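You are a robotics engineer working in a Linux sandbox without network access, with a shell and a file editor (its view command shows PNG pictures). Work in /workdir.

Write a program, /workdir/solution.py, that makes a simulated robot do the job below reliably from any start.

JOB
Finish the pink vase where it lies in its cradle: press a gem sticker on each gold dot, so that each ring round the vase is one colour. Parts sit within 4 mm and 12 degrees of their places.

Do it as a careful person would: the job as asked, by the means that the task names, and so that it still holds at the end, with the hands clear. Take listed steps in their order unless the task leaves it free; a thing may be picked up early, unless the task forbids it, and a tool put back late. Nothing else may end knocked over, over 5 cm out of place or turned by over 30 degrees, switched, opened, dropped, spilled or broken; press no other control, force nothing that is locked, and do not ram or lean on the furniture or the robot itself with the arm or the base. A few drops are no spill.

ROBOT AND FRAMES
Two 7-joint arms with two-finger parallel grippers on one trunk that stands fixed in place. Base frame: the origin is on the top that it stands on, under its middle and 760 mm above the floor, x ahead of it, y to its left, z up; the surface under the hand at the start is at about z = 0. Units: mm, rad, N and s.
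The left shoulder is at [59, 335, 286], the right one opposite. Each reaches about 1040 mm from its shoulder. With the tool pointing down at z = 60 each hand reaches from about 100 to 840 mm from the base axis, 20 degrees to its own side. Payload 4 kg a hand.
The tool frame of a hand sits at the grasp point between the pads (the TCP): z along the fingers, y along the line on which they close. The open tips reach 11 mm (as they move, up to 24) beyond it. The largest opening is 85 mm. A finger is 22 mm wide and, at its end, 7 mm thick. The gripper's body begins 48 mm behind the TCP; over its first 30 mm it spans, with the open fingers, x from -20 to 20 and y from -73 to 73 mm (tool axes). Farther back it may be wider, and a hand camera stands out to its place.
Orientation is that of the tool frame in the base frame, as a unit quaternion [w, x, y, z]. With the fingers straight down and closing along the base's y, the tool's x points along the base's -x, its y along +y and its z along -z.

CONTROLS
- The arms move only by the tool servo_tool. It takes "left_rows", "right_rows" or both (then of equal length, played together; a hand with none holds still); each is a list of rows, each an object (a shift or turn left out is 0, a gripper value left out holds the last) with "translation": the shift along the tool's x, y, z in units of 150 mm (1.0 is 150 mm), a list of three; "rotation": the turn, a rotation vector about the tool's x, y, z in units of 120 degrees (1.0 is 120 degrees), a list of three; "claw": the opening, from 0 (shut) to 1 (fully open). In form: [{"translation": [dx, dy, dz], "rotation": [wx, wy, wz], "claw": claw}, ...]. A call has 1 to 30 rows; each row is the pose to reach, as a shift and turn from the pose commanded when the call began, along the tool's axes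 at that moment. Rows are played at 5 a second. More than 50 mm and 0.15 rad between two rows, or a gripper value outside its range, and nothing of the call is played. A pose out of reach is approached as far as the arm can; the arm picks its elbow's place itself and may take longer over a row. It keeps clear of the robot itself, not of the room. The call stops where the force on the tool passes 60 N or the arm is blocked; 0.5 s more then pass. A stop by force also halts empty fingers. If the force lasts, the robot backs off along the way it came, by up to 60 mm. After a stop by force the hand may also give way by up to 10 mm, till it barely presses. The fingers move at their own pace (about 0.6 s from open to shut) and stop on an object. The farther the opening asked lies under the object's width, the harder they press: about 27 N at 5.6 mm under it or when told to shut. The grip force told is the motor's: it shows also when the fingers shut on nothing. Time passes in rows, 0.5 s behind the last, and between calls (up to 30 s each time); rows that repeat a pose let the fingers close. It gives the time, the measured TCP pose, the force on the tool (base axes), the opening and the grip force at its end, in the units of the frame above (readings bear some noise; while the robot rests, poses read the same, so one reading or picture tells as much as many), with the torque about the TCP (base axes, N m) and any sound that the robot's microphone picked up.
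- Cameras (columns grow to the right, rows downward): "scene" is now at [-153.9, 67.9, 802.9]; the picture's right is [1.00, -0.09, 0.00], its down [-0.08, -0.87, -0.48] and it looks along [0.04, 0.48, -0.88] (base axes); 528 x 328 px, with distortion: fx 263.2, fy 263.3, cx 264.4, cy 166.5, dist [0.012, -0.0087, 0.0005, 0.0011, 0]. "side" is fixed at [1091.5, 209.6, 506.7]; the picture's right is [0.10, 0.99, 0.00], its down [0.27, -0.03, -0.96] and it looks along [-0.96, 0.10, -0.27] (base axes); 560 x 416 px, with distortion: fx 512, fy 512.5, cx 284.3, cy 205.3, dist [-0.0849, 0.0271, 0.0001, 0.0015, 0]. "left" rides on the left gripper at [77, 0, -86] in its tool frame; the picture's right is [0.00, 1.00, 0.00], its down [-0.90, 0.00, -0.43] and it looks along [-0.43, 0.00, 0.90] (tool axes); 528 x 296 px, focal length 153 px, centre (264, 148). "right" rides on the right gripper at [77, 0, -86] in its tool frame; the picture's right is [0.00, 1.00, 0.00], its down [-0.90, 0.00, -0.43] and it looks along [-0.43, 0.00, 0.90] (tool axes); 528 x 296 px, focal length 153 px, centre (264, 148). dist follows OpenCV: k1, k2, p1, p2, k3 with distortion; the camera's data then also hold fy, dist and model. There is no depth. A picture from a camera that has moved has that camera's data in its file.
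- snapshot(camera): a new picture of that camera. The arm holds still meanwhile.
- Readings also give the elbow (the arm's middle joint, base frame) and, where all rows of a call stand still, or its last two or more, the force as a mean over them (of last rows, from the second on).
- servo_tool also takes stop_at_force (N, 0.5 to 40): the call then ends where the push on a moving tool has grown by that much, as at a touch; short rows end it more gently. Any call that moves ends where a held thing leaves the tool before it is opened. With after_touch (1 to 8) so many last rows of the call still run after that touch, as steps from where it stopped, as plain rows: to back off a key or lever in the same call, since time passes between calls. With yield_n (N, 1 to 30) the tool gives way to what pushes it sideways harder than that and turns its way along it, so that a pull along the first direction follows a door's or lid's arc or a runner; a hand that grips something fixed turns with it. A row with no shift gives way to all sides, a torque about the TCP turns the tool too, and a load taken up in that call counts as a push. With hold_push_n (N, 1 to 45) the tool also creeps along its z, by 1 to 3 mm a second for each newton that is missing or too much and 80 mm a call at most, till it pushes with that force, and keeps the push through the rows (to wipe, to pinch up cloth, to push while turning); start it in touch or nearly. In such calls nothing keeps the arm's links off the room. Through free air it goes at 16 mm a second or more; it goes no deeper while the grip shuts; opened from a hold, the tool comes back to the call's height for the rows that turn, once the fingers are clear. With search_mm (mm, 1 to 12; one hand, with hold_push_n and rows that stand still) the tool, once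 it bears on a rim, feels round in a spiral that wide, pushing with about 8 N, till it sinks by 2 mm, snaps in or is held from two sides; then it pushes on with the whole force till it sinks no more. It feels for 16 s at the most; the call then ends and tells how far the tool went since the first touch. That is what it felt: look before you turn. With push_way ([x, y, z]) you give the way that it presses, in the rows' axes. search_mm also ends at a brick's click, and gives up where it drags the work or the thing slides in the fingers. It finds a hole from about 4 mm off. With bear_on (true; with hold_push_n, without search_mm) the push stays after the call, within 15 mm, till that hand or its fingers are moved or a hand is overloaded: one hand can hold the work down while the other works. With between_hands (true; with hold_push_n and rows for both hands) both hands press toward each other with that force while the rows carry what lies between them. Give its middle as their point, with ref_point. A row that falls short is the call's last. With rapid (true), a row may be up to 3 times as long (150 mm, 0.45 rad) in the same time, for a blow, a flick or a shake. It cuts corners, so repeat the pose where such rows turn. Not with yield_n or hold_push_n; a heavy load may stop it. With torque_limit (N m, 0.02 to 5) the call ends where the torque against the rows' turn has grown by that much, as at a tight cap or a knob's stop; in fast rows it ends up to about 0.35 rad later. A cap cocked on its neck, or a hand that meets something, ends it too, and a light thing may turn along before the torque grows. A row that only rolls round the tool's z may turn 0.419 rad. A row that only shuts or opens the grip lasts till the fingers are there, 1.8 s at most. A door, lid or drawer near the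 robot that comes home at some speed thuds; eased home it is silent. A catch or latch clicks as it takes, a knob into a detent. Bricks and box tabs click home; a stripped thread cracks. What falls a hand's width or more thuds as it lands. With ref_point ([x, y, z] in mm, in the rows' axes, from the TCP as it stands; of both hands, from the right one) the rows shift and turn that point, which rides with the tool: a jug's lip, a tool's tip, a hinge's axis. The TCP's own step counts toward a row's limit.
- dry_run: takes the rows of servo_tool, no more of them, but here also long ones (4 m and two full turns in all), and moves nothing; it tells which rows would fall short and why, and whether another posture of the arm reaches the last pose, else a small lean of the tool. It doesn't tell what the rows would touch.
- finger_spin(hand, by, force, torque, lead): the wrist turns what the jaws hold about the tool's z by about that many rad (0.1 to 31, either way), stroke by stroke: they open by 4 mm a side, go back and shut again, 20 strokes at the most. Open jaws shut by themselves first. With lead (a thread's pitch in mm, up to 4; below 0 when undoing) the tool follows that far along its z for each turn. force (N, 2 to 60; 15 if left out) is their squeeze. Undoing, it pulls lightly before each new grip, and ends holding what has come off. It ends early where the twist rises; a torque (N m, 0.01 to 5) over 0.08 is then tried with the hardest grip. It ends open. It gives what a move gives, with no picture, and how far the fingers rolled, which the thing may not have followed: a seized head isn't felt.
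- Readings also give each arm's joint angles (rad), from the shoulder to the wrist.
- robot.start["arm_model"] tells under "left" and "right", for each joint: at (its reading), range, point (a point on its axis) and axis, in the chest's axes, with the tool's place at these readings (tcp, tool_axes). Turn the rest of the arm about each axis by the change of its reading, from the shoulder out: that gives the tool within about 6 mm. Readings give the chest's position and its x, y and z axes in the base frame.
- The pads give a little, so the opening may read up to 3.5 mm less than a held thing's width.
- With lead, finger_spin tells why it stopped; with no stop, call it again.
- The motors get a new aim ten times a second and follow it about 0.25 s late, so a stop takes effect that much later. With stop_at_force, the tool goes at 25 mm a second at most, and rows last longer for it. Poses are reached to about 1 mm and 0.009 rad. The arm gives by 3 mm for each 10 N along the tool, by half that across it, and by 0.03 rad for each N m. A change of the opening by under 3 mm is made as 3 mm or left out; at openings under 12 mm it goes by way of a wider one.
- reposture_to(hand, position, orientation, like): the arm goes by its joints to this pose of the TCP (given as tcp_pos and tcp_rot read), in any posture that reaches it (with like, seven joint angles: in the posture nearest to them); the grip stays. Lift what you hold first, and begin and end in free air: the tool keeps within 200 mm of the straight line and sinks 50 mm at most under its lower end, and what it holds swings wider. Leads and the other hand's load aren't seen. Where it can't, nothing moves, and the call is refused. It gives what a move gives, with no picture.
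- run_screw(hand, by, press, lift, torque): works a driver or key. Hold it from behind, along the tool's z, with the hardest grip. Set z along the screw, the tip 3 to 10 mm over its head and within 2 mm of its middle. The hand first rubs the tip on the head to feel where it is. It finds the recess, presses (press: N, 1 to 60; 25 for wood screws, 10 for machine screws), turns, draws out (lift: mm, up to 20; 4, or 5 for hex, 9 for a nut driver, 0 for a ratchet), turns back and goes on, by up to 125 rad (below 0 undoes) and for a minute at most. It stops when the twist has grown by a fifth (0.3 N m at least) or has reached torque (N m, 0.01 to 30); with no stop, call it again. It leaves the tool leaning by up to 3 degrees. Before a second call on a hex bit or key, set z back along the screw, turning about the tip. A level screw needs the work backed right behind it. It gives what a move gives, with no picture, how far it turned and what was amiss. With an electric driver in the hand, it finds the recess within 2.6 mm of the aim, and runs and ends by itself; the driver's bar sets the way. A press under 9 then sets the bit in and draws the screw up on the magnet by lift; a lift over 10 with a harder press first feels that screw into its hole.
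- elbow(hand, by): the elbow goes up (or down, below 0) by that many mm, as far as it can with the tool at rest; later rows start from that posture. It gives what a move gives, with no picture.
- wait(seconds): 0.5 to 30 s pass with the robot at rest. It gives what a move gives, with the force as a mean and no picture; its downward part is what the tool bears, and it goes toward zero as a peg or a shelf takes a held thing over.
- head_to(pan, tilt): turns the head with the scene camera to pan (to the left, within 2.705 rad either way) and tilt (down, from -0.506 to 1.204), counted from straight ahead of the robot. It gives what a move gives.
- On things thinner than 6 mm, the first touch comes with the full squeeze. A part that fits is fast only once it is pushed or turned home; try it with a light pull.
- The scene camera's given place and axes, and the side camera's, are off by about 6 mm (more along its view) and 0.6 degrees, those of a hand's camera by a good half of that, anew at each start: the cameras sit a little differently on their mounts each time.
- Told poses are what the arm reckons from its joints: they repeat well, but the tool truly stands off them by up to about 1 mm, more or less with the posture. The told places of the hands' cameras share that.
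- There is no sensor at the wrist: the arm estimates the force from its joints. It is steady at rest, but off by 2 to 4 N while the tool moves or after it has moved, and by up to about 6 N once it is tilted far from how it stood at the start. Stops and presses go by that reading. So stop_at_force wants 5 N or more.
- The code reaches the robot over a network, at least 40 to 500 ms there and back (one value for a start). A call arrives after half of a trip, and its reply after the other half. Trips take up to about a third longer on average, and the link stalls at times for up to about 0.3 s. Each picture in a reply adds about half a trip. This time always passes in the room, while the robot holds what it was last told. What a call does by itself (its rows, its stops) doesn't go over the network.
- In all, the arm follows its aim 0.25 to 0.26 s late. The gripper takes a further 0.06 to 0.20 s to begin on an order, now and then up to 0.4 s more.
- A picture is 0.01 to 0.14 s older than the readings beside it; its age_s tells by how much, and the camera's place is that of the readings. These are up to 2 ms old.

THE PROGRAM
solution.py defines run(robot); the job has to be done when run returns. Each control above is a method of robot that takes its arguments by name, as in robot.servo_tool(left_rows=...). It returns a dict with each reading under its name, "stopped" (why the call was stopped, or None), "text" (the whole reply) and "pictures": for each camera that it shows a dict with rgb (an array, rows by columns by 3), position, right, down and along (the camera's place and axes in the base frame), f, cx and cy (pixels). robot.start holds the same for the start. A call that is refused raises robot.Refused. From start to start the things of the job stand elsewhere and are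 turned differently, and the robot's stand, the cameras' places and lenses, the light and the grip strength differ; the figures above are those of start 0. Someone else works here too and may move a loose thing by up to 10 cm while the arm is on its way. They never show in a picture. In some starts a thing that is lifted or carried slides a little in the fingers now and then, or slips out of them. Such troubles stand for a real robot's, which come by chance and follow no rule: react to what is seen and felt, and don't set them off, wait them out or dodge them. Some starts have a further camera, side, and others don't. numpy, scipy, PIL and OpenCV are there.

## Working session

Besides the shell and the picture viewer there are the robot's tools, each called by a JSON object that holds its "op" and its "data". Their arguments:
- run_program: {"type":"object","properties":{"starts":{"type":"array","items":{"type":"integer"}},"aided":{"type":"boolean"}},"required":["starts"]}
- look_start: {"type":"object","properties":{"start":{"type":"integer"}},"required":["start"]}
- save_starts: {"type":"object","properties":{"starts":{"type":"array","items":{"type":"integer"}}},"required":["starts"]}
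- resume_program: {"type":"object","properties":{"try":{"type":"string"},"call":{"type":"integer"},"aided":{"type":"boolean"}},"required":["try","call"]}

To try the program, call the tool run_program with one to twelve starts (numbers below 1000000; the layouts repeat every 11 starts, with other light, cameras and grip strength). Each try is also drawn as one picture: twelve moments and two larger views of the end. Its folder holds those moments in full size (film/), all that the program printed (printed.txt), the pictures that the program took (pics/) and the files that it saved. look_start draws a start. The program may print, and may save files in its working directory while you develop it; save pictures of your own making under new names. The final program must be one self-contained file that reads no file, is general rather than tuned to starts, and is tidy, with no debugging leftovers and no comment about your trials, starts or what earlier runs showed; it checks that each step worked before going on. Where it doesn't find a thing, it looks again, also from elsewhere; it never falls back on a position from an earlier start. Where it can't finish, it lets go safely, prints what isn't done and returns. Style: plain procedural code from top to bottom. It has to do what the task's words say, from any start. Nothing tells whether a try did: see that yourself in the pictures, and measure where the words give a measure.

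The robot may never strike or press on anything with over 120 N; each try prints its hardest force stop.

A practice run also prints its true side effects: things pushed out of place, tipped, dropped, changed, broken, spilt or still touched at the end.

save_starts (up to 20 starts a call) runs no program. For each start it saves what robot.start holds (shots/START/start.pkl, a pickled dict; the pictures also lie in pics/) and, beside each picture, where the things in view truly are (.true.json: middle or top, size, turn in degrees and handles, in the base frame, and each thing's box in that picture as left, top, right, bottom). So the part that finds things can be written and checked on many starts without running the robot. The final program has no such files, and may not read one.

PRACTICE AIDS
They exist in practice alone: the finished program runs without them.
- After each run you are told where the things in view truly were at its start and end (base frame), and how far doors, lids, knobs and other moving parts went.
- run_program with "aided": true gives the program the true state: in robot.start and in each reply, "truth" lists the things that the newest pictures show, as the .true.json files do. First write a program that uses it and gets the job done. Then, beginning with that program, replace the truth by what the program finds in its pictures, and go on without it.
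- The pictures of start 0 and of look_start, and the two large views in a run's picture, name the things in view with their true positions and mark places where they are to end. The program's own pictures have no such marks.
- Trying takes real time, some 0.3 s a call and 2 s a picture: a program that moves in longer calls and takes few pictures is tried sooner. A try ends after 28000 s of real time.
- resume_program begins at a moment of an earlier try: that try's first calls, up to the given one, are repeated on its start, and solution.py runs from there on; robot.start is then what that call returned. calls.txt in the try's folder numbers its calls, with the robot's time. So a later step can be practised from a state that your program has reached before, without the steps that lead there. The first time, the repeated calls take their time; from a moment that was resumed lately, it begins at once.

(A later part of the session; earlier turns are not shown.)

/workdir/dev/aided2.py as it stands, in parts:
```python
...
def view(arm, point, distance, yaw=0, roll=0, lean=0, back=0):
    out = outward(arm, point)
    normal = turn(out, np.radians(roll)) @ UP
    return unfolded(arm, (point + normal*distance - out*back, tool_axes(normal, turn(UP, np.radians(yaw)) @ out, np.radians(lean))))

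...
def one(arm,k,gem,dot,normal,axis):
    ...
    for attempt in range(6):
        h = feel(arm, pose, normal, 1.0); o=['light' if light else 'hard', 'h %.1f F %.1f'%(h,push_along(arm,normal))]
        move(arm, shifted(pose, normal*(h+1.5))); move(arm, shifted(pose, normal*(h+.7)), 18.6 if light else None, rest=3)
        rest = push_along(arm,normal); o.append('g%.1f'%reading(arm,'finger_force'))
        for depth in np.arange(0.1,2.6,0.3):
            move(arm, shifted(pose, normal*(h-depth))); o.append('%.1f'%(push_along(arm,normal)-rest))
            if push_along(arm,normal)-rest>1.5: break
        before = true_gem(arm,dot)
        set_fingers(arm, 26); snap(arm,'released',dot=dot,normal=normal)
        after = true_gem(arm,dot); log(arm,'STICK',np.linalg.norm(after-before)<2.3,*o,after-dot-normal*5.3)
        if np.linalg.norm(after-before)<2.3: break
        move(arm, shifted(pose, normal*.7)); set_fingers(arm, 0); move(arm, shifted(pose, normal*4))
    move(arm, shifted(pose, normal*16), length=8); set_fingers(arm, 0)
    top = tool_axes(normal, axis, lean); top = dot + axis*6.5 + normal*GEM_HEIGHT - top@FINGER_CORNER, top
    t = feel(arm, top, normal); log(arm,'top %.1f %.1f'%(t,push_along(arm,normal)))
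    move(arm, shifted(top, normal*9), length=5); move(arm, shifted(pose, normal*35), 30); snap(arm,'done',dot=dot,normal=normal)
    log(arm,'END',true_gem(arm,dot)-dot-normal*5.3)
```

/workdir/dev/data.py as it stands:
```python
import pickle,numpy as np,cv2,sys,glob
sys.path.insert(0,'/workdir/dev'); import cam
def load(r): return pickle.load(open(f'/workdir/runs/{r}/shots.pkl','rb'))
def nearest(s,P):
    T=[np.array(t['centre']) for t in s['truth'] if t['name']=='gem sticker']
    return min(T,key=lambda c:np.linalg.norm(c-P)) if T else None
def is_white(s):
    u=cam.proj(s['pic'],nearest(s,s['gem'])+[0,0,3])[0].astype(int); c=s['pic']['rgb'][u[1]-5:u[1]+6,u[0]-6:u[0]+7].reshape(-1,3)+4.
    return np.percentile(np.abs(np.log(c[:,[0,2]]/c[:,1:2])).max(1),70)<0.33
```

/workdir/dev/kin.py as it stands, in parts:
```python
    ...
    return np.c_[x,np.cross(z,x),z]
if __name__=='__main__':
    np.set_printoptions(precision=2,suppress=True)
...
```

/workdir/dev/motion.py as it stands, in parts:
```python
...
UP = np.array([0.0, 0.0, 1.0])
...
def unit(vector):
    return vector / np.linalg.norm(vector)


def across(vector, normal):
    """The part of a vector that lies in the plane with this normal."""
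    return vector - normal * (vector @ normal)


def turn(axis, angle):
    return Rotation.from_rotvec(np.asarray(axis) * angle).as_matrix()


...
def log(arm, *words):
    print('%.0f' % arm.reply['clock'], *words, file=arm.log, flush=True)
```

View /workdir/dev/z.png

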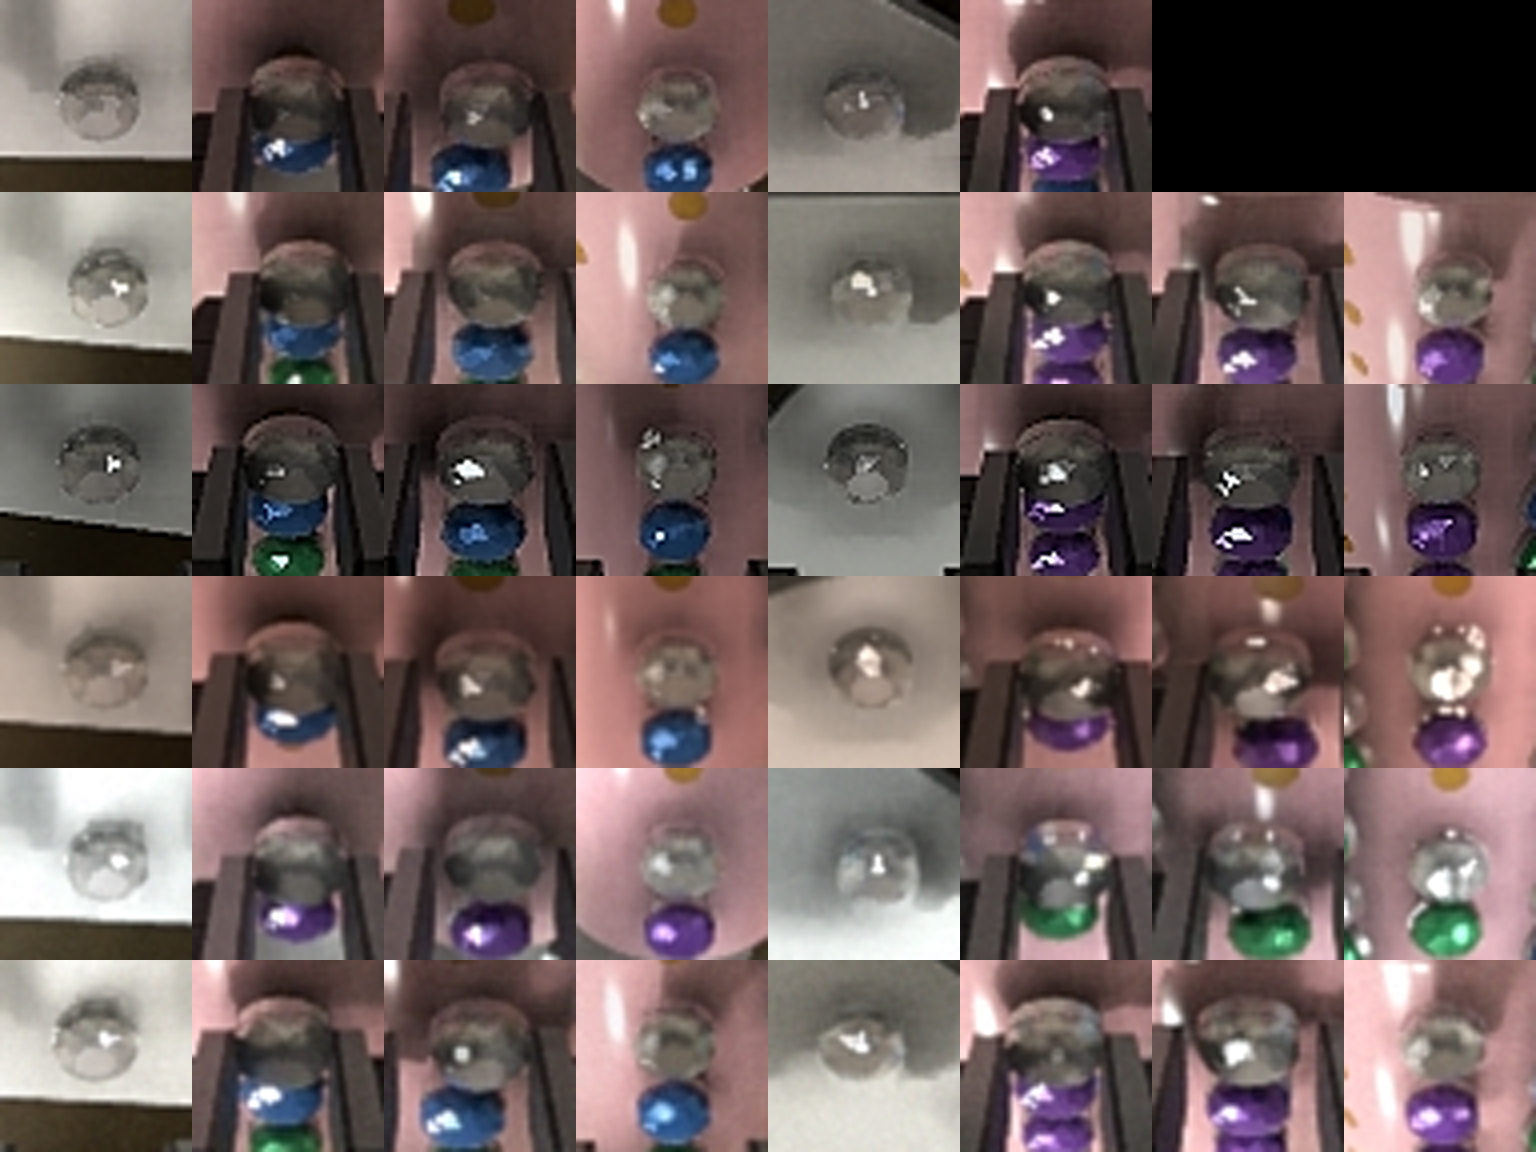

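```bash
cd /workdir; cat > dev/vision.py <<'E'
from motion import *
from scipy.ndimage import map_coordinates

VASE_TOP = 106.0
TILE_TOP = 9.0
NO_ERROR = np.zeros(6)

# ---------------------------------------------------------------- pictures

def make_view(picture):
    """A picture with its camera's data, and its colours as logarithms."""
    return SimpleNamespace(logs=np.log(picture["rgb"].astype(np.float32) + 8), place=np.array(picture["position"]),
                           axes=np.column_stack([picture["right"], picture["down"], picture["along"]]),
                           focal=picture["f"], centre=np.array([picture["cx"], picture["cy"]]))


def remounted(view, error):
    """The view with the error of the camera's mount (a shift and a turn) taken out."""
    return SimpleNamespace(**{**vars(view), "place": view.place + view.axes @ error[:3],
                              "axes": view.axes @ turn(error[3:], 1)})


def project(view, points):
    local = (points - view.place) @ view.axes
    return view.centre + view.focal * local[..., :2] / np.maximum(local[..., 2:], 1e-3)


def on_plane(view, pixels, point, normal):
    """Where the rays through some pixels meet a plane."""
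    flat = (pixels - view.centre) / view.focal
    rays = flat @ view.axes[:, :2].T + view.axes[:, 2]
    return view.place + rays * ((point - view.place) @ normal / (rays @ normal))[..., None]


def sample(view, pixels):
    """The log colours at some pixels; not a number outside the picture."""
    places = [pixels[..., 1], pixels[..., 0]]
    return np.stack([map_coordinates(view.logs[..., k], places, order=1, cval=np.nan) for k in range(3)], -1)


def tint(logs):
    """Red and blue against green, which leaves the brightness out."""
    return logs[..., [0, 2]] - logs[..., 1:2]


def is_pink(logs):
    red, blue = np.moveaxis(tint(logs), -1, 0)
    return (red + blue > 0.08) & (red > 0.06) & (red < 0.65) & (blue > -0.25) & (blue < 0.6 * red + 0.03) & (logs[..., 0] > 3.7)


def blobs(mask, least, most):
    """The pixels of each patch of a mask that has such a size, and the pixels round it."""
    count, labels, stats, _ = cv2.connectedComponentsWithStats(mask.astype(np.uint8))
    for label in range(1, count):
        if least <= stats[label, cv2.CC_STAT_AREA] <= most:
            patch = (labels == label).astype(np.uint8)
            inner, outer = (cv2.dilate(patch, np.ones((size, size), np.uint8)) for size in (3, 5))
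            yield patch > 0, outer > inner


def pixels_of(mask):
    return np.argwhere(mask)[:, ::-1].astype(float)


def dot_pixels(view):
    """The middles of the gold spots that have pink all round them."""
    logs = cv2.GaussianBlur(view.logs, (0, 0), 0.6)
    red, blue = np.moveaxis(tint(logs), -1, 0)
    pink = is_pink(logs)
    found = []
    for patch, rim in blobs((red + blue < 0.0) & (blue < -0.15) & (red > 0.03), 4, 500):
        if pink[rim].mean() > 0.8:
            weights = np.maximum(np.median(blue[rim]) - blue[patch], 1e-3)
            if weights.max() > 0.25:
                found.append(np.average(pixels_of(patch), 0, weights))
    return np.reshape(found, (-1, 2))


def gather(points, reach):
    """Groups points that lie together; returns the indices of each group."""
    groups = []
    for index, point in enumerate(points):
        near = [group for group in groups if np.linalg.norm(points[group].mean(0) - point) < reach]
        if near:
            near[0].append(index)
        else:
            groups.append([index])
    return groups


def measure_dots(views):
    """Fits the places of the dots and the error of the camera's mount to all views at once."""
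    sights = [(number, pixel) for number, view in enumerate(views) for pixel in dot_pixels(view)]
    rough = np.array([on_plane(views[number], pixel, UP * (VASE_TOP - 3), UP) for number, pixel in sights])
    groups = [group for group in gather(rough, 11.0) if len({sights[k][0] for k in group}) >= 3]

    def misfit(unknown):
        true_views = [remounted(view, unknown[:6]) for view in views]
        dots = unknown[6:].reshape(-1, 3)
        errors = [project(true_views[sights[k][0]], dot) - sights[k][1] for dot, group in zip(dots, groups) for k in group]
        return np.concatenate(errors + [unknown[:3] / 12, unknown[3:6] / 0.025])

    fit = least_squares(misfit, np.concatenate([NO_ERROR] + [rough[group].mean(0) for group in groups]), loss="soft_l1", f_scale=0.7, x_scale="jac")
    return fit.x[6:].reshape(-1, 3), fit.x[:6], fit, groups, sights
E
cat > dev/t.py <<'E'
from data import *
from vision import *
import time
np.set_printoptions(precision=2,suppress=True,linewidth=200)
E={}
for r in ['020_start1','020_start7']+['022_start%d'%s for s in range(2,8)]:
    S=load(r); vs=[s for s in S if s['tag']=='vase']
    V=np.array([t for t in vs[0]['truth'] if t['name']=='pink vase'][0]['centre'])+[0,0,4]; side=np.sign(V[1]); axis=np.array([0,side,0.])
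    T=np.array([V+axis*(i-3)*24+42*turn(axis,np.radians(22.5)*row)@UP for i,row in [(i,1) for i in range(7)] + [(i,-1) for i in range(3,7)]])
    t=time.time(); dots,err,fit,groups,sights=measure_dots([make_view(s['pic']) for s in vs])
    D=np.array([d-T[np.linalg.norm(T-d,axis=1).argmin()] for d in dots]); E[r]=err
    print(r,len(dots),[sum(1 for n,_ in sights if n==k) for k in range(6)],'rms %.2f'%np.sqrt(np.mean(fit.fun[:-6]**2)),'max %.1f'%np.abs(fit.fun).max(),err[:3],np.degrees(err[3:]),'bias',D.mean(0),'sd',D.std(0),'%.1fs'%(time.time()-t))
pickle.dump(E,open('/workdir/dev/mount.pkl','wb'))
E
python3 dev/t.py
```

```text
020_start1 11 [8, 9, 10, 11, 8, 10] rms 0.12 max 0.4 [ 1.16 -1.35  1.72] [-0.14  0.37 -0.1 ] bias [0.78 0.35 0.65] sd [0.13 1.11 0.2 ] 0.5s
020_start7 11 [9, 11, 10, 11, 10, 9] rms 0.10 max 0.4 [1.85 2.23 5.24] [-0.21 -0.18  0.26] bias [ 0.64  0.29 -0.37] sd [0.17 0.67 0.13] 0.8s
022_start2 11 [11, 11, 11, 11, 9, 11] rms 0.10 max 0.5 [-2.25 -2.06 -0.06] [-0.13  0.67  0.37] bias [ 0.04 -0.82 -0.19] sd [0.06 1.16 0.21] 0.6s
022_start3 11 [10, 11, 11, 11, 10, 11] rms 0.11 max 0.5 [-3.19 -1.26 -2.41] [-0.26  0.54 -0.13] bias [ 0.32  0.14 -0.34] sd [0.06 0.88 0.19] 0.5s
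022_start4 11 [11, 11, 11, 11, 11, 11] rms 0.17 max 0.7 [-1.54  3.89  2.84] [-0.11  0.25  0.  ] bias [0.31 0.87 1.1 ] sd [0.12 1.35 0.18] 0.5s
022_start5 11 [10, 11, 11, 11, 9, 11] rms 0.19 max 0.8 [-0.32  1.92  8.21] [-0.24 -0.09  0.35] bias [0.12 1.56 1.67] sd [0.32 1.42 0.25] 0.4s
022_start6 11 [10, 11, 11, 11, 7, 4] rms 0.13 max 0.4 [-3.18 -0.41  0.82] [-0.12  0.52 -0.08] bias [-0.37  0.51 -0.43] sd [0.15 0.6  0.2 ] 0.2s
022_start7 11 [10, 11, 11, 11, 9, 9] rms 0.09 max 0.5 [1.76 1.78 6.07] [-0.33 -0.1  -0.09] bias [ 0.54  0.18 -0.44] sd [0.15 0.93 0.19] 0.5s
```

```bash
cd /workdir; cat > dev/t.py <<'E'
from data import *
from vision import *
np.set_printoptions(precision=2,suppress=True,linewidth=200)
for r in ['020_start1','020_start7']+['022_start%d'%s for s in range(2,8)]:
    S=load(r); vs=[s for s in S if s['tag']=='vase']
    V=np.array([t for t in vs[0]['truth'] if t['name']=='pink vase'][0]['centre'])+[0,0,4]; side=np.sign(V[1]); axis=np.array([0,side,0.])
    T=np.array([V+axis*(i-3)*24+42*turn(axis,np.radians(22.5)*row)@UP for i,row in [(i,1) for i in range(7)] + [(i,-1) for i in range(3,7)]])
    views=[make_view(s['pic']) for s in vs]
    dots,err,fit,groups,sights=measure_dots(views)
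    o=np.argsort([np.linalg.norm(T-d,axis=1).argmin() for d in dots]); print(r,((dots[o]-T)@axis))
    def misfit(u):
        tv=[remounted(v,u[:6]) for v in views]; D=u[8:].reshape(-1,3); e=[]
        for d,g in zip(D,groups):
            for k in g:
                q=project(tv[sights[k][0]],d)-views[0].centre; q=q*(1+u[6]+u[7]*(q@q)/152.6**2)
                e.append(q+views[0].centre-sights[k][1])
        return np.concatenate(e+[u[:3]/12,u[3:6]/.025,u[6:8]/.1])
    f=least_squares(misfit,np.r_[err,0,0,dots.ravel()],x_scale='jac'); D=f.x[8:].reshape(-1,3)[o]-T
    print('    rms %.3f'%np.sqrt(np.mean(f.fun[:-8]**2)),f.x[:3],np.degrees(f.x[3:6]),'f,k1 %.4f %.4f'%tuple(f.x[6:8]),D.mean(0),D.std(0))
E
python3 dev/t.py
```

```text
020_start1 [ 1.58  1.48  0.49 -0.04 -0.58 -1.16 -1.77 -0.24 -0.64 -1.15 -1.83]
    rms 0.112 [ 1.25 -1.25  0.66] [-0.06  0.32 -0.06] f,k1 0.0163 0.0130 [0.82 0.48 0.76] [0.2  1.65 0.25]
020_start7 [ 1.62  1.07  0.79  0.45  0.08 -0.33 -0.62  0.65  0.2  -0.19 -0.5 ]
    rms 0.097 [1.87 2.48 4.33] [-0.19 -0.17  0.24] f,k1 -0.0042 0.0076 [ 0.69  0.39 -0.42] [0.21 0.37 0.11]
022_start2 [ 1.42  0.8   0.13 -0.5  -1.25 -1.66 -2.26 -0.53 -1.14 -1.66 -2.34]
    rms 0.099 [-2.21 -1.86 -0.58] [-0.07  0.66  0.37] f,k1 0.0050 -0.0005 [ 0.02 -0.84 -0.2 ] [0.07 1.25 0.21]
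022_start3 [ 1.56  1.39  1.    0.43 -0.16 -0.49 -1.02  0.51  0.02 -0.58 -1.12]
    rms 0.113 [-3.17 -1.28 -2.18] [-0.26  0.53 -0.12] f,k1 0.0006 -0.0062 [ 0.31  0.13 -0.34] [0.04 0.91 0.19]
022_start4 [ 1.64  0.98  0.25 -0.44 -1.28 -1.84 -2.6  -0.42 -1.19 -1.97 -2.7 ]
    rms 0.170 [-1.47  4.41  1.04] [ 0.06  0.23 -0.02] f,k1 0.0115 0.0123 [0.34 0.89 1.06] [0.14 1.5  0.18]
022_start5 [ 1.06  0.28 -0.28 -1.18 -1.95 -2.77 -3.49 -1.   -1.79 -2.61 -3.41]
    rms 0.186 [-0.22  2.57  5.55] [-0.04 -0.11  0.29] f,k1 0.0132 0.0239 [0.15 1.55 1.62] [0.29 1.52 0.25]
022_start6 [ 1.36  1.27  1.23  0.63  0.22  0.03 -0.37  0.91  0.52  0.12 -0.35]
    rms 0.125 [-3.14 -0.32  0.87] [-0.08  0.5  -0.07] f,k1 0.0040 -0.0078 [-0.39  0.46 -0.44] [0.16 0.71 0.2 ]
022_start7 [ 1.93  1.54  0.94  0.36 -0.15 -0.46 -0.94  0.49 -0.1  -0.57 -1.06]
    rms 0.089 [1.8  2.02 5.56] [-0.24 -0.11 -0.09] f,k1 0.0063 -0.0025 [ 0.52  0.15 -0.45] [0.12 1.05 0.19]
```

```bash
cd /workdir; cat > dev/t.py <<'E'
from data import *
from vision import *
np.set_printoptions(precision=1,suppress=True,linewidth=200)
E=pickle.load(open('/workdir/dev/mount.pkl','rb'))
for r in ['022_start%d'%s for s in range(2,8)]:
    S=load(r); o=[]
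    for s in S:
        if s['tag']=='dot':
            v=remounted(make_view(s['pic']),E[r]); P=on_plane(v,dot_pixels(v),s['dot'],s['normal'])
            if not len(P): o.append([np.nan]*2); continue
            d=P[np.linalg.norm(P-s['dot'],axis=1).argmin()]-s['dot']; o.append([d[1]*np.sign(s['dot'][1]),d[0]])
    print(r,np.array(o).T)
E
python3 dev/t.py; cat start0/pics/000_left.json; grep -o '"name": "[^"]*"' shots/*/pics/*.true.json | cut -d: -f3 | sort | uniq -c | sort -rn | head -30
```

```text
022_start2 [[ 1.4  0.5  0.3 -0.2 -0.6 -1.2 -1.7 -0.1 -0.9 -1.1 -1.1]
 [-0.1 -0.1  0.2 -0.3 -0.4 -0.9 -0.6 -0.5 -0.2  0.1  0. ]]
022_start3 [[ 1.9  1.4  0.7  0.6 -0.2 -0.6 -1.3  0.7 -0.  -0.5]
 [-0.   0.4  0.3  0.4  0.2  0.4  0.4  0.1  0.3  0.4]]
022_start4 [[ 1.   0.6 -0.3 -0.7 -1.  -1.5 -2.1 -1.6 -2.1 -2.6 -3. ]
 [ 0.5  0.8  0.7  0.8  0.9  1.   0.8  0.3  0.1  0.1  0.2]]
022_start5 [[-1.2 -1.4 -2.1 -2.1 -2.9 -3.4 -4.1 -2.5 -3.2 -3.7 -4.1]
 [ 0.4  0.5  0.3  0.3  0.4  0.5  0.2 -0.8 -0.8 -0.8 -0.7]]
022_start6 [[ 2.7  2.   1.4  1.1  0.4  nan -0.5  0.4  0.1 -0.3 -0.9]
 [-0.5 -0.1 -0.5 -0.4 -0.5  nan -0.3 -0.4 -0.6 -0.6 -0.5]]
022_start7 [[ 2.2  1.7  0.9  0.6 -0.  -0.7 -0.9  0.9 -0.  -0.3 -0.7]
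 [ 0.4  0.7  0.6  0.5  0.2  0.4  0.4 -0.1  0.1  0.4  0.4]]
{"position": [317.1, 554.8, 448.4], "right": [-0.0025, 1.0, 0.0011], "down": [0.9025, 0.0018, 0.4307], "along": [0.4307, 0.002, -0.9025], "f": 152.6, "cx": 264.0, "cy": 148.0, "age_s": 0.041}    880  "gem sticker"
    100  "tripod leg"
     44  "table tripod"
     36  "tall vase"
     36  "medium vase"
      4  "pink vase"
      4  "gem dish"
```

```bash
cd /workdir; cat >> dev/vision.py <<'E'


# ---------------------------------------------------------------- gems

CROWN = [(4.8, 9.9), (6.0, 9.9), (10.7, 5.3)]  # heights and radii of the coloured part of a gem
BASE = [(0.0, 9.6)]  # the mirror-like part under it
ROUND = np.linspace(0, 2 * np.pi, 32, endpoint=False)
CIRCLE = np.column_stack([np.cos(ROUND), np.sin(ROUND)])


def plane_axes(normal):
    first = unit(across(np.array([0.0, 1.0, 0.0]), normal))
    return np.array([first, np.cross(normal, first)])


def outline(view, foot, normal, rims):
    """Pixels on the outline of a gem, one for each direction of CIRCLE."""
    pixels = np.vstack([project(view, foot + normal * height + radius * CIRCLE @ plane_axes(normal)) for height, radius in rims])
    return pixels[np.argmax(pixels @ CIRCLE.T, axis=0)]


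def edge_steps(view, foot, normal, shifts, rims, gap):
    middle = foot + normal * 6
    moved = (project(view, middle + shifts) - project(view, middle))[:, None]
    edge = outline(view, foot, normal, rims) + moved
    return sample(view, edge - CIRCLE * gap) - sample(view, edge + CIRCLE * gap)


def grid(normal, reach, step):
    ticks = np.arange(-reach, reach + step / 2, step)
    return np.stack(np.meshgrid(ticks, ticks), -1).reshape(-1, 2) @ plane_axes(normal)
E
cat > dev/cases.py <<'E'
from data import *
from vision import *
E=pickle.load(open('/workdir/dev/mount.pkl','rb'))
C=[]
for r in ['022_start%d'%s for s in range(2,8)]:
    S=load(r)
    for i,s in enumerate(S):
        if s['tag']=='hover': w=is_white(s)
        if s['tag'] in('hover','low','released','done'):
            n=UP if s['tag']=='hover' else s['normal']
            P=nearest(s,s['gem'] if s['tag']=='hover' else s['dot'] if s['tag']=='done' else s['pose'][0]+s['pose'][1][:,2]*20)-n*5.35
            if s['tag']=='hover': P[2]=9
            elif s['tag']!='low':
                if np.linalg.norm(P-s['dot'])>7: continue
                P=P-n*((P-s['dot'])@n)
            C.append(dict(run=r,i=i,tag=s['tag'],white=w,foot=P,normal=n,pic=s['pic'],x=unit(across(s['pose'][1][:,0],n)),y=s['pose'][1][:,1],mount=E[r],pose=s['pose']))
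pickle.dump(C,open('/workdir/dev/cases.pkl','wb')); print(len(C))
E
python3 dev/cases.py; cat > dev/t.py <<'E'
from vision import *
import sys
np.set_printoptions(precision=1,suppress=True,linewidth=200)
C=pickle.load(open('/workdir/dev/cases.pkl','rb'))
for c in C: c['view']=remounted(make_view(c['pic']),c['mount'])
def sc_tint(v,f,n,G,cap=.35):
    d=edge_steps(v,f,n,G,CROWN,1.2); return np.tanh(np.linalg.norm(tint(d),axis=-1)/cap).mean(1)
def sc_lum(v,f,n,G,cap=.12):
    d=edge_steps(v,f,n,G,CROWN+BASE,0.9); return np.tanh(np.abs(d.mean(-1))/cap).mean(1)
def sc_both(*a): return sc_tint(*a)+sc_lum(*a)
def ev(name,fn,tags=('hover','low','released','done')):
    for tag in tags:
      for w in (0,1):
        R=[];runs=[];Q=[]
        for c in C:
            if c['tag']==tag and c['white']==w:
                G=grid(c['normal'],7,.5); s=fn(c['view'],c['foot'],c['normal'],G); d=G[np.nanargmax(s)]; R.append([d@c['x'],d@c['y']]); runs.append(c['run']); Q.append(np.nanmax(s))
        R=np.array(R); runs=np.array(runs)
        if not w: B={r:np.median(R[runs==r],0) for r in set(runs)}
        D=R-np.array([B[r] for r in runs])
        print(name,tag,'white' if w else 'colour',len(R),'mean',R.mean(0),'sd',R.std(0),'| debiased mean',D.mean(0),'sd',D.std(0),'max',np.abs(D).max(0),'score %.2f-%.2f'%(min(Q),max(Q)), '' if w else np.array([B[r][0] for r in sorted(B)]))
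if __name__=='__main__':
    ev('tint',sc_tint); ev('lum',sc_lum); ev('both',sc_both)
E
python3 dev/t.py
```

```text
290
tint hover colour 53 mean [-0.7 -0.1] sd [1.6 0.6] | debiased mean [-0. -0.] sd [0.5 0.5] max [1.3 1.6] score 0.71-0.95 [ 0.   0.5 -1.7 -3.5  0.4  0.5]
tint hover white 12 mean [-2.5 -0.4] sd [3.4 3.3] | debiased mean [-1.9 -0.3] sd [4.1 3.5] max [7.8 7.1] score 0.06-0.14 
tint low colour 52 mean [-0.1  0.1] sd [1.5 0.4] | debiased mean [-0. -0.] sd [0.7 0.4] max [2.  0.8] score 0.68-0.95 [ 1.   0.7 -1.  -2.7  1.   0.5]
tint low white 12 mean [-1.3  0.1] sd [2.  1.4] | debiased mean [-1.2 -0. ] sd [1.7 1.5] max [6. 4.] score 0.31-0.46 
tint released colour 86 mean [-0.2  0.2] sd [1.7 0.6] | debiased mean [0. 0.] sd [0.7 0.5] max [2.  1.5] score 0.68-0.96 [ 0.5  1.  -1.  -3.   0.5  1. ]
tint released white 15 mean [-2.4 -0. ] sd [2.1 1.4] | debiased mean [-2.2 -0.2] sd [1.2 1.1] max [4.  2.5] score 0.34-0.48 
tint done colour 49 mean [-0.6  0. ] sd [1.4 0.5] | debiased mean [-0.1 -0. ] sd [0.6 0.4] max [1.5 1. ] score 0.77-0.97 [-1.   0.5 -1.5 -3.   0.5  0.5]
tint done white 11 mean [-1.7  0.1] sd [1.  0.9] | debiased mean [-1.1 -0. ] sd [0.9 0.7] max [2.  1.5] score 0.34-0.49 
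lum hover colour 53 mean [-1.9 -0.1] sd [1.8 0.7] | debiased mean [-0.1 -0. ] sd [1.3 0.5] max [4.4 1.4] score 0.81-1.00 [-0.6 -0.2 -2.9 -4.5 -1.1 -1.5]
lum hover white 12 mean [-0.9 -0. ] sd [1.6 0.5] | debiased mean [ 0.9 -0. ] sd [0.7 0.5] max [1.9 1.3] score 0.68-0.94 
lum low colour 52 mean [-2.  -0.2] sd [2.8 1.1] | debiased mean [-0.2  0. ] sd [2.3 1.1] max [6.5 3. ] score 0.88-0.99 [ 0.   1.  -4.5 -4.  -3.5 -0. ]
lum low white 12 mean [-1.7  0.5] sd [2.5 1.4] | debiased mean [0.1 0.7] sd [2.  1.4] max [4. 3.] score 0.85-0.99 
lum released colour 86 mean [-1.5  0.3] sd [2.6 1.2] | debiased mean [-0.5  0. ] sd [1.8 1.1] max [7.  5.7] score 0.86-1.00 [ 0.   0.8 -3.5 -4.   0.   0.5]
lum released white 15 mean [-0.9  0.2] sd [1.5 0.8] | debiased mean [ 0.2 -0.1] sd [1.3 0.8] max [3.  1.5] score 0.85-1.00 
lum done colour 49 mean [-2.1  0.2] sd [1.6 0.6] | debiased mean [0.1 0.1] sd [1.1 0.4] max [2.5 1. ] score 0.79-0.98 [-2.  -2.  -2.5 -5.  -1.  -1. ]
lum done white 11 mean [-3.4  0. ] sd [2.8 1.3] | debiased mean [-1.1 -0.1] sd [2.9 1.3] max [5.5 2. ] score 0.64-0.84 
both hover colour 53 mean [-1. -0.] sd [1.7 0.7] | debiased mean [-0.  0.] sd [0.7 0.5] max [2.5 1.8] score 1.54-1.93 [-0.5  0.5 -2.2 -3.6  0.4  0.1]
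both hover white 12 mean [-0.8 -0. ] sd [1.6 0.4] | debiased mean [0.1 0. ] sd [0.7 0.4] max [1.1 0.8] score 0.75-1.00 
both low colour 52 mean [-0.3  0.1] sd [1.6 0.5] | debiased mean [-0.1 -0. ] sd [0.8 0.5] max [2.5 1. ] score 1.62-1.88 [ 0.   0.7 -1.5 -3.   1.   1. ]
both low white 12 mean [-1.2 -0.1] sd [2.  1.2] | debiased mean [-0.9 -0.2] sd [2.  1.3] max [6.5 4. ] score 1.14-1.44 
both released colour 86 mean [-0.5  0.2] sd [1.7 0.6] | debiased mean [-0.1 -0. ] sd [0.7 0.5] max [2. 2.] score 1.50-1.95 [ 0.5  0.7 -1.  -3.5  0.5  0.5]
both released white 15 mean [-1.2  0.3] sd [1.4 0.8] | debiased mean [-0.7  0.1] sd [0.8 0.7] max [2.  1.5] score 1.19-1.40 
both done colour 49 mean [-1.2  0.2] sd [1.5 0.6] | debiased mean [0.1 0.1] sd [0.9 0.4] max [2.5 1. ] score 1.55-1.93 [-2.  -0.  -2.5 -3.5 -0.5  0.5]
both done white 11 mean [-2.  0.] sd [1.3 1. ] | debiased mean [-0.7 -0. ] sd [1.2 1. ] max [3. 2.] score 1.00-1.26 
```

```bash
cd /workdir; cat > dev/t2.py <<'E'
from vision import *
np.set_printoptions(precision=2,suppress=True,linewidth=200)
C=pickle.load(open('/workdir/dev/cases.pkl','rb'))
for r in sorted({c['run'] for c in C}):
    D=[c for c in C if c['run']==r and c['tag']=='done']
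    im=np.median([c['pic']['rgb'] for c in D],0); 
    c=D[0]; v=remounted(make_view(c['pic']),c['mount']); v0=make_view(c['pic']); P,R=c['pose']
    L=np.log(im[...,0]+8); rows=[]
    pred=project(v,P+np.array([[11,-18.5,23.3],[11,18.5,23.3]])@R.T); raw=project(v0,P+np.array([[11,-18.5,23.3],[11,18.5,23.3]])@R.T)
    for u in pred:
        col=im[:,int(round(u[0]))-1:int(round(u[0]))+2,0].mean(1); g=col[155:180]-col[156:181]; k=g.argmax(); w=np.maximum(g[k-1:k+2],0)
        rows.append(155.5+k+(w[2]-w[0])/w.sum())
    print(r,'tip rows',np.array(rows),'BA',pred[:,1],'raw',raw[:,1],'seen-BA %.2f'%(np.mean(rows)-pred[:,1].mean()), 'cols',pred[:,0])
    cv2.imwrite(f'/tmp/f{r[-1]}.png',cv2.resize(im[150:195,230:300,::-1].astype('u1'),None,fx=7,fy=7,interpolation=cv2.INTER_NEAREST))
I=[cv2.imread(f'/tmp/f{k}.png') for k in range(2,8)]; cv2.imwrite('/workdir/dev/z.png',np.vstack([np.hstack(I[:3]),np.hstack(I[3:])]))
E
python3 dev/t2.py
```

```text
022_start2 tip rows [163.37 166.67] BA [164.96 164.67] raw [162.68 162.74] seen-BA 0.21 cols [242.11 286.51]
022_start3 tip rows [165.6  157.53] BA [163.29 163.4 ] raw [162.81 162.86] seen-BA -1.78 cols [244.01 287.46]Traceback (most recent call last):
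  File "/workdir/dev/t2.py", line 12, in <module>
    rows.append(155.5+k+(w[2]-w[0])/w.sum())
                         ~^^^
IndexError: index 2 is out of bounds for axis 0 with size 0
```

View /workdir/dev/z.png

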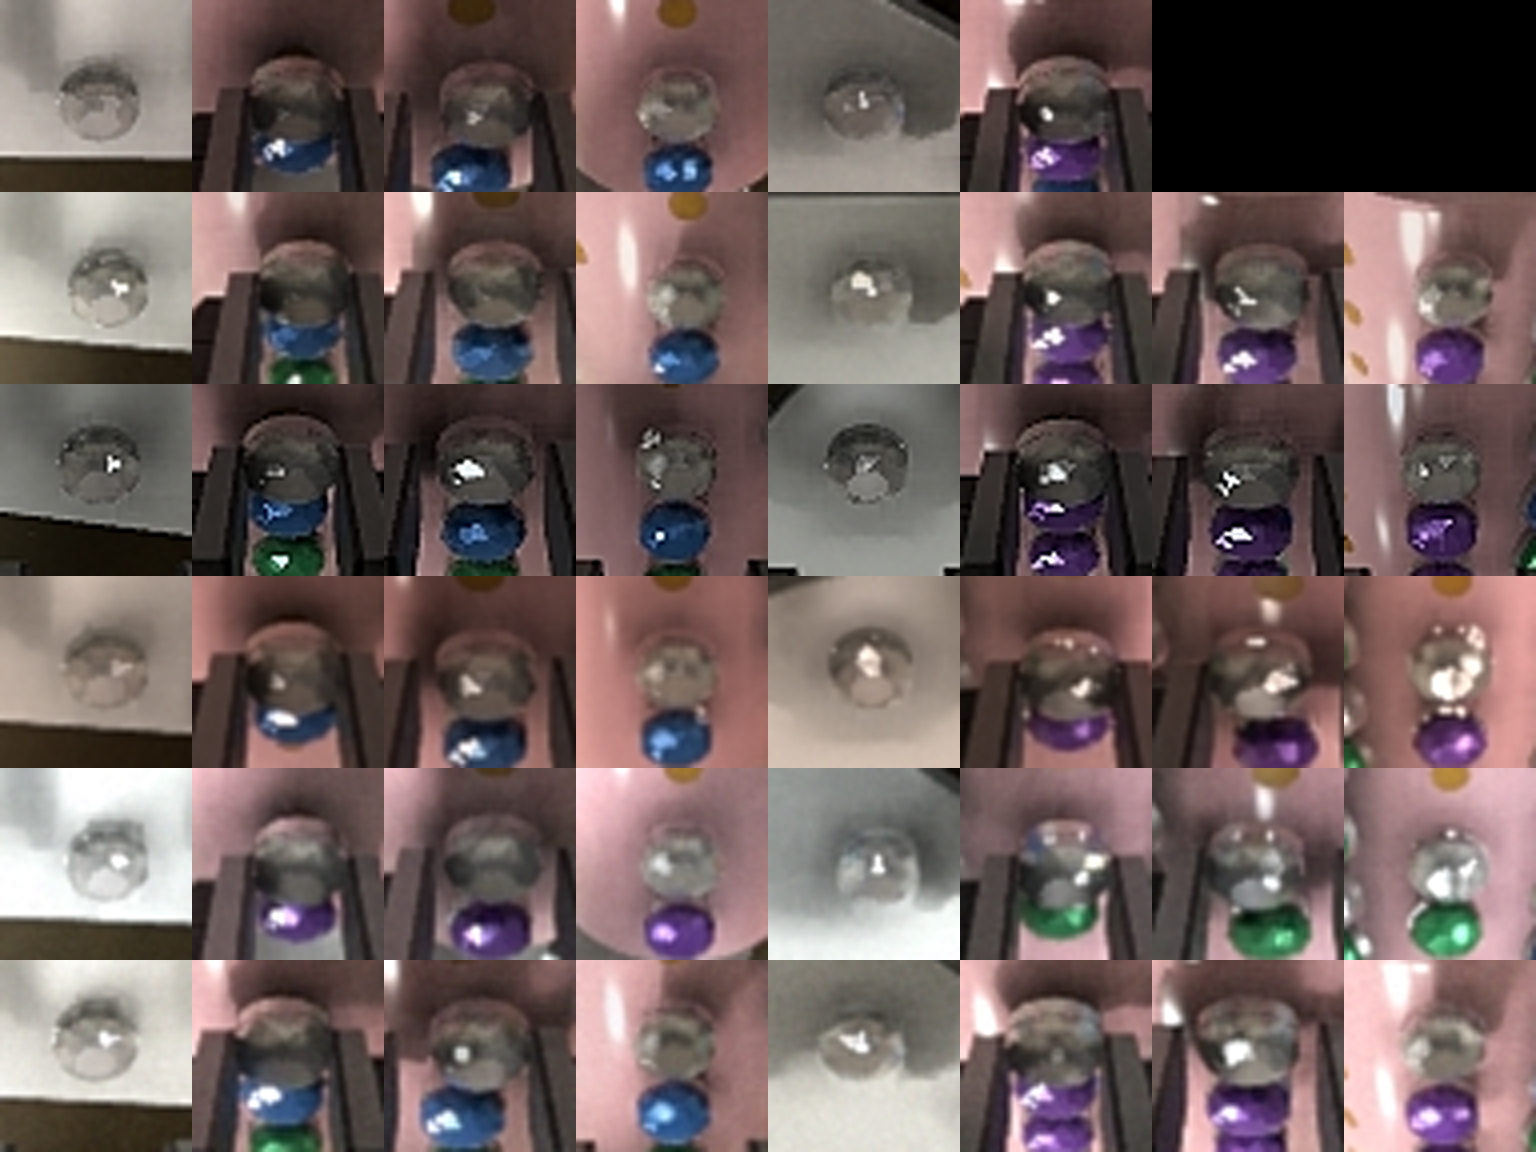

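```bash
cd /workdir; sed -i "s/c\['tag'\]=='done'/c['tag']=='released'/; s/18\.5/16.3/g; s/23\.3/23.5/g; s/g=col\[155:180\]-col\[156:181\]; k=g.argmax()/g=col[155:180]-col[156:181]; k=g[3:20].argmax()+3/" dev/t2.py; python3 dev/t2.py
```

```text
022_start2 tip rows [167.08 167.72] BA [164.8  164.52] raw [162.55 162.57] seen-BA 2.74 cols [244.95 284.02]
022_start3 tip rows [165.38 165.34] BA [163.04 163.15] raw [162.54 162.61] seen-BA 2.26 cols [246.63 284.9 ]
022_start4 tip rows [160.5 160.7] BA [157.52 157.55] raw [162.25 162.28] seen-BA 3.07 cols [245.27 285.22]
022_start5 tip rows [164.92 164.33] BA [160.06 159.93] raw [162.08 162.18] seen-BA 4.63 cols [243.57 285.3 ]
022_start6 tip rows [165.95 158.62] BA [163.56 163.58] raw [163.28 163.28] seen-BA -1.28 cols [247.09 286.37]
022_start7 tip rows [162.6 162.8] BA [160.36 160.43] raw [162.77 162.77] seen-BA 2.31 cols [241.12 281.95]
```

View /workdir/dev/z.png

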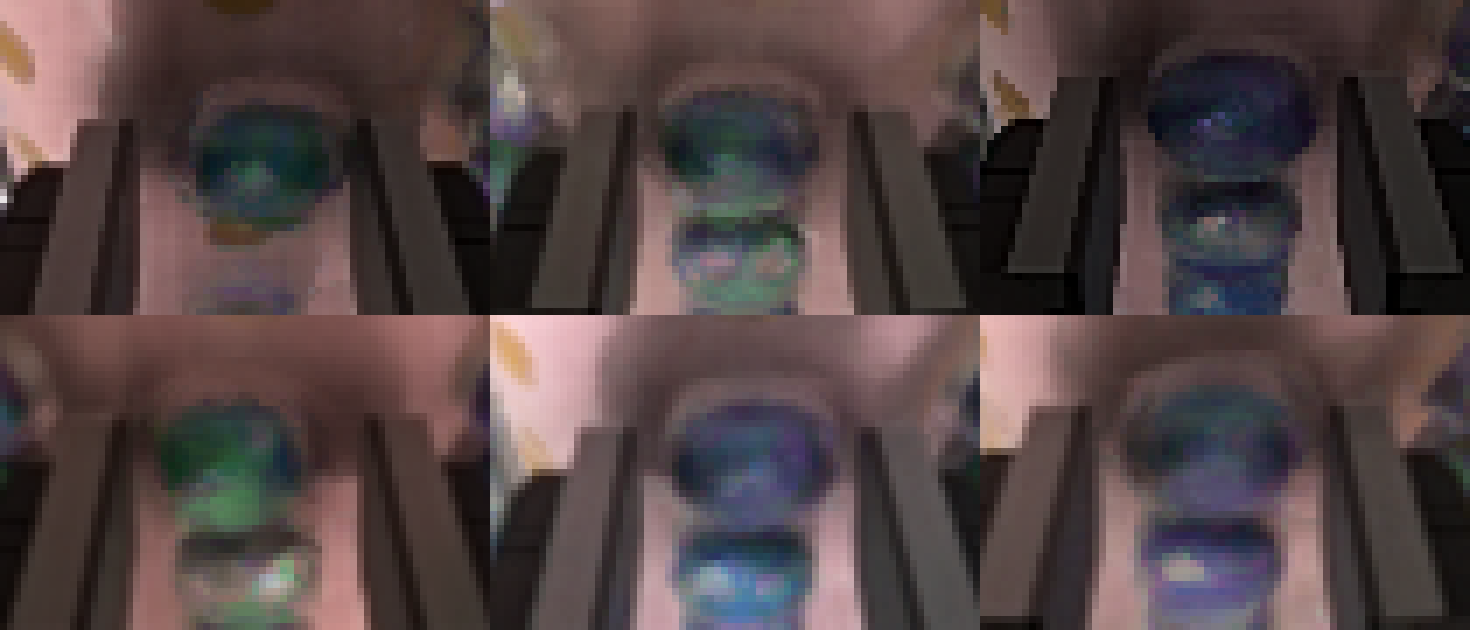

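```bash
cd /workdir; cat > dev/t3.py <<'E'
from vision import *
import sys
np.set_printoptions(precision=1,suppress=True,linewidth=200)
C=pickle.load(open('/workdir/dev/cases.pkl','rb'))
tip={'2':2.74,'3':2.26,'4':3.07,'5':4.63,'6':2.4,'7':2.31}
for c in C:
    m=c['mount'].copy(); m[1]-=(tip[c['run'][-1]]-2.7)*0.84
    c['view']=remounted(make_view(c['pic']),m)
def region(v,f,n,G,rims,scales):
    middle=f+n*6; moved=(project(v,middle+G)-project(v,middle))[:,None]
    e=outline(v,f,n,rims); c=e.mean(0)
    return sample(v,np.vstack([c+(e-c)*s for s in scales])+moved)
def pinkness(l): t=tint(l); return np.clip(np.minimum(t[...,0]+t[...,1],2*t[...,0]),-.05,.3)-np.maximum(t[...,1]-.15,0).clip(0,.3)
def T(v,f,n,G,cap=.35,gap=1.2): return np.tanh(np.linalg.norm(tint(edge_steps(v,f,n,G,CROWN,gap)),axis=-1)/cap)
def Lm(v,f,n,G,cap=.12,gap=.9): return np.tanh(np.abs(edge_steps(v,f,n,G,CROWN+BASE,gap).mean(-1))/cap)
def P(v,f,n,G): return pinkness(region(v,f,n,G,CROWN,[1.15,1.3])).mean(1)-pinkness(region(v,f,n,G,CROWN,[.4,.7,.9])).mean(1)
UD=np.abs(CIRCLE[:,1])>.45
def ev(name,fn,tags,oneD=False):
    for tag in tags:
      for w in (0,1):
        R=[];Q=[]
        for c in C:
            if c['tag']==tag and c['white']==w:
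                G=np.arange(-7,7.1,.25)[:,None]*c['x'] if oneD else grid(c['normal'],7,.5)
                s=fn(c['view'],c['foot'],c['normal'],G); d=G[np.nanargmax(s)]; R.append([d@c['x'],d@c['y']]); Q.append(np.nanmax(s))
        R=np.array(R)
        print('%-14s'%name,tag,'white ' if w else 'colour',len(R),'mean',R.mean(0),'sd',R.std(0),'min',R.min(0),'max',R.max(0),'score %.2f-%.2f'%(min(Q),max(Q)))
if __name__=='__main__':
    ev('T',lambda *a:T(*a).mean(1),['hover'])
    ev('2T+L',lambda *a:(2*T(*a)+Lm(*a)).mean(1),['hover','released','done'])
    ev('T+L 1d',lambda *a:(T(*a)+Lm(*a))[:,UD].mean(1),['low'],1)
    ev('2T+L 1d',lambda *a:(2*T(*a)+Lm(*a))[:,UD].mean(1),['low'],1)
    ev('2T+L 1d all',lambda *a:(2*T(*a)+Lm(*a)).mean(1),['low'],1)
    ev('P 1d',P,['low'],1)
    ev('P',P,['released','done'])
    ev('2T+L+2P',lambda *a:(2*T(*a)+Lm(*a)).mean(1)+2*P(*a),['released','done'])
E
python3 dev/t3.py
```

```text
T              hover colour 53 mean [-0.4 -0.1] sd [0.8 0.6] min [-2.  -1.1] max [0.9 1.2] score 0.71-0.95
T              hover white  12 mean [-3.3 -1. ] sd [3.8 3.9] min [-7.3 -7.7] max [1.8 5.4] score 0.06-0.13
2T+L           hover colour 53 mean [-0.5 -0. ] sd [0.8 0.7] min [-2.  -1.4] max [0.9 1.5] score 2.24-2.87
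2T+L           hover white  12 mean [-0.6  0. ] sd [0.8 0.5] min [-2.1 -0.6] max [1.  0.9] score 0.82-1.06
2T+L           released colour 86 mean [-0.   0.2] sd [0.8 0.6] min [-1.5 -1. ] max [1.5 1.5] score 2.16-2.91
2T+L           released white  15 mean [-1.   0.2] sd [0.6 0.7] min [-2. -1.] max [0.  1.5] score 1.53-1.84
2T+L           done colour 49 mean [-0.8  0.1] sd [0.9 0.6] min [-3. -1.] max [1.  1.5] score 2.30-2.89
2T+L           done white  11 mean [-1.7  0. ] sd [0.9 1.1] min [-3. -2.] max [-0.5  1.5] score 1.39-1.71
T+L 1d         low colour 52 mean [ 0.2 -0. ] sd [0.9 0. ] min [-1.5 -0. ] max [2. 0.] score 1.61-1.92
T+L 1d         low white  12 mean [-0.6 -0. ] sd [0.8 0. ] min [-2. -0.] max [0.8 0. ] score 1.16-1.46
2T+L 1d        low colour 52 mean [ 0.3 -0. ] sd [0.9 0. ] min [-1.5 -0. ] max [2. 0.] score 2.23-2.85
2T+L 1d        low white  12 mean [-0.6 -0. ] sd [0.9 0. ] min [-2. -0.] max [0.8 0. ] score 1.47-1.95
2T+L 1d all    low colour 52 mean [ 0.1 -0. ] sd [0.9 0. ] min [-1.8 -0. ] max [2. 0.] score 2.28-2.81
2T+L 1d all    low white  12 mean [ 0.2 -0. ] sd [2.2 0. ] min [-2. -0.] max [7. 0.] score 1.42-1.79
P 1d           low colour 52 mean [ 1.2 -0. ] sd [2.2 0. ] min [-7. -0.] max [4.7 0. ] score 0.10-0.48
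P 1d           low white  12 mean [ 1. -0.] sd [3.8 0. ] min [-7. -0.] max [4.5 0. ] score 0.10-0.15
P              released colour 86 mean [1.3 0.1] sd [1.2 0.8] min [-1. -3.] max [5. 2.] score 0.11-0.49
P              released white  15 mean [ 1.4 -0.1] sd [1.2 1.1] min [-1.5 -2. ] max [3.  1.5] score 0.11-0.20
P              done colour 49 mean [0.2 0.2] sd [0.9 0.6] min [-2. -1.] max [2.5 2. ] score 0.20-0.54
P              done white  11 mean [-0.2  0.2] sd [0.7 1. ] min [-1.  -1.5] max [1. 2.] score 0.19-0.22
2T+L+2P        released colour 86 mean [0.1 0.2] sd [0.7 0.6] min [-1.5 -1. ] max [1.5 1.5] score 2.62-3.73
2T+L+2P        released white  15 mean [-0.8  0.2] sd [0.6 0.8] min [-2. -1.] max [0.  1.5] score 1.77-2.23
2T+L+2P        done colour 49 mean [-0.6  0.1] sd [0.8 0.6] min [-2. -1.] max [1.  1.5] score 2.68-3.84
2T+L+2P        done white  11 mean [-1.4  0.1] sd [0.8 1. ] min [-3.  -1.5] max [-0.5  1.5] score 1.73-2.15
```

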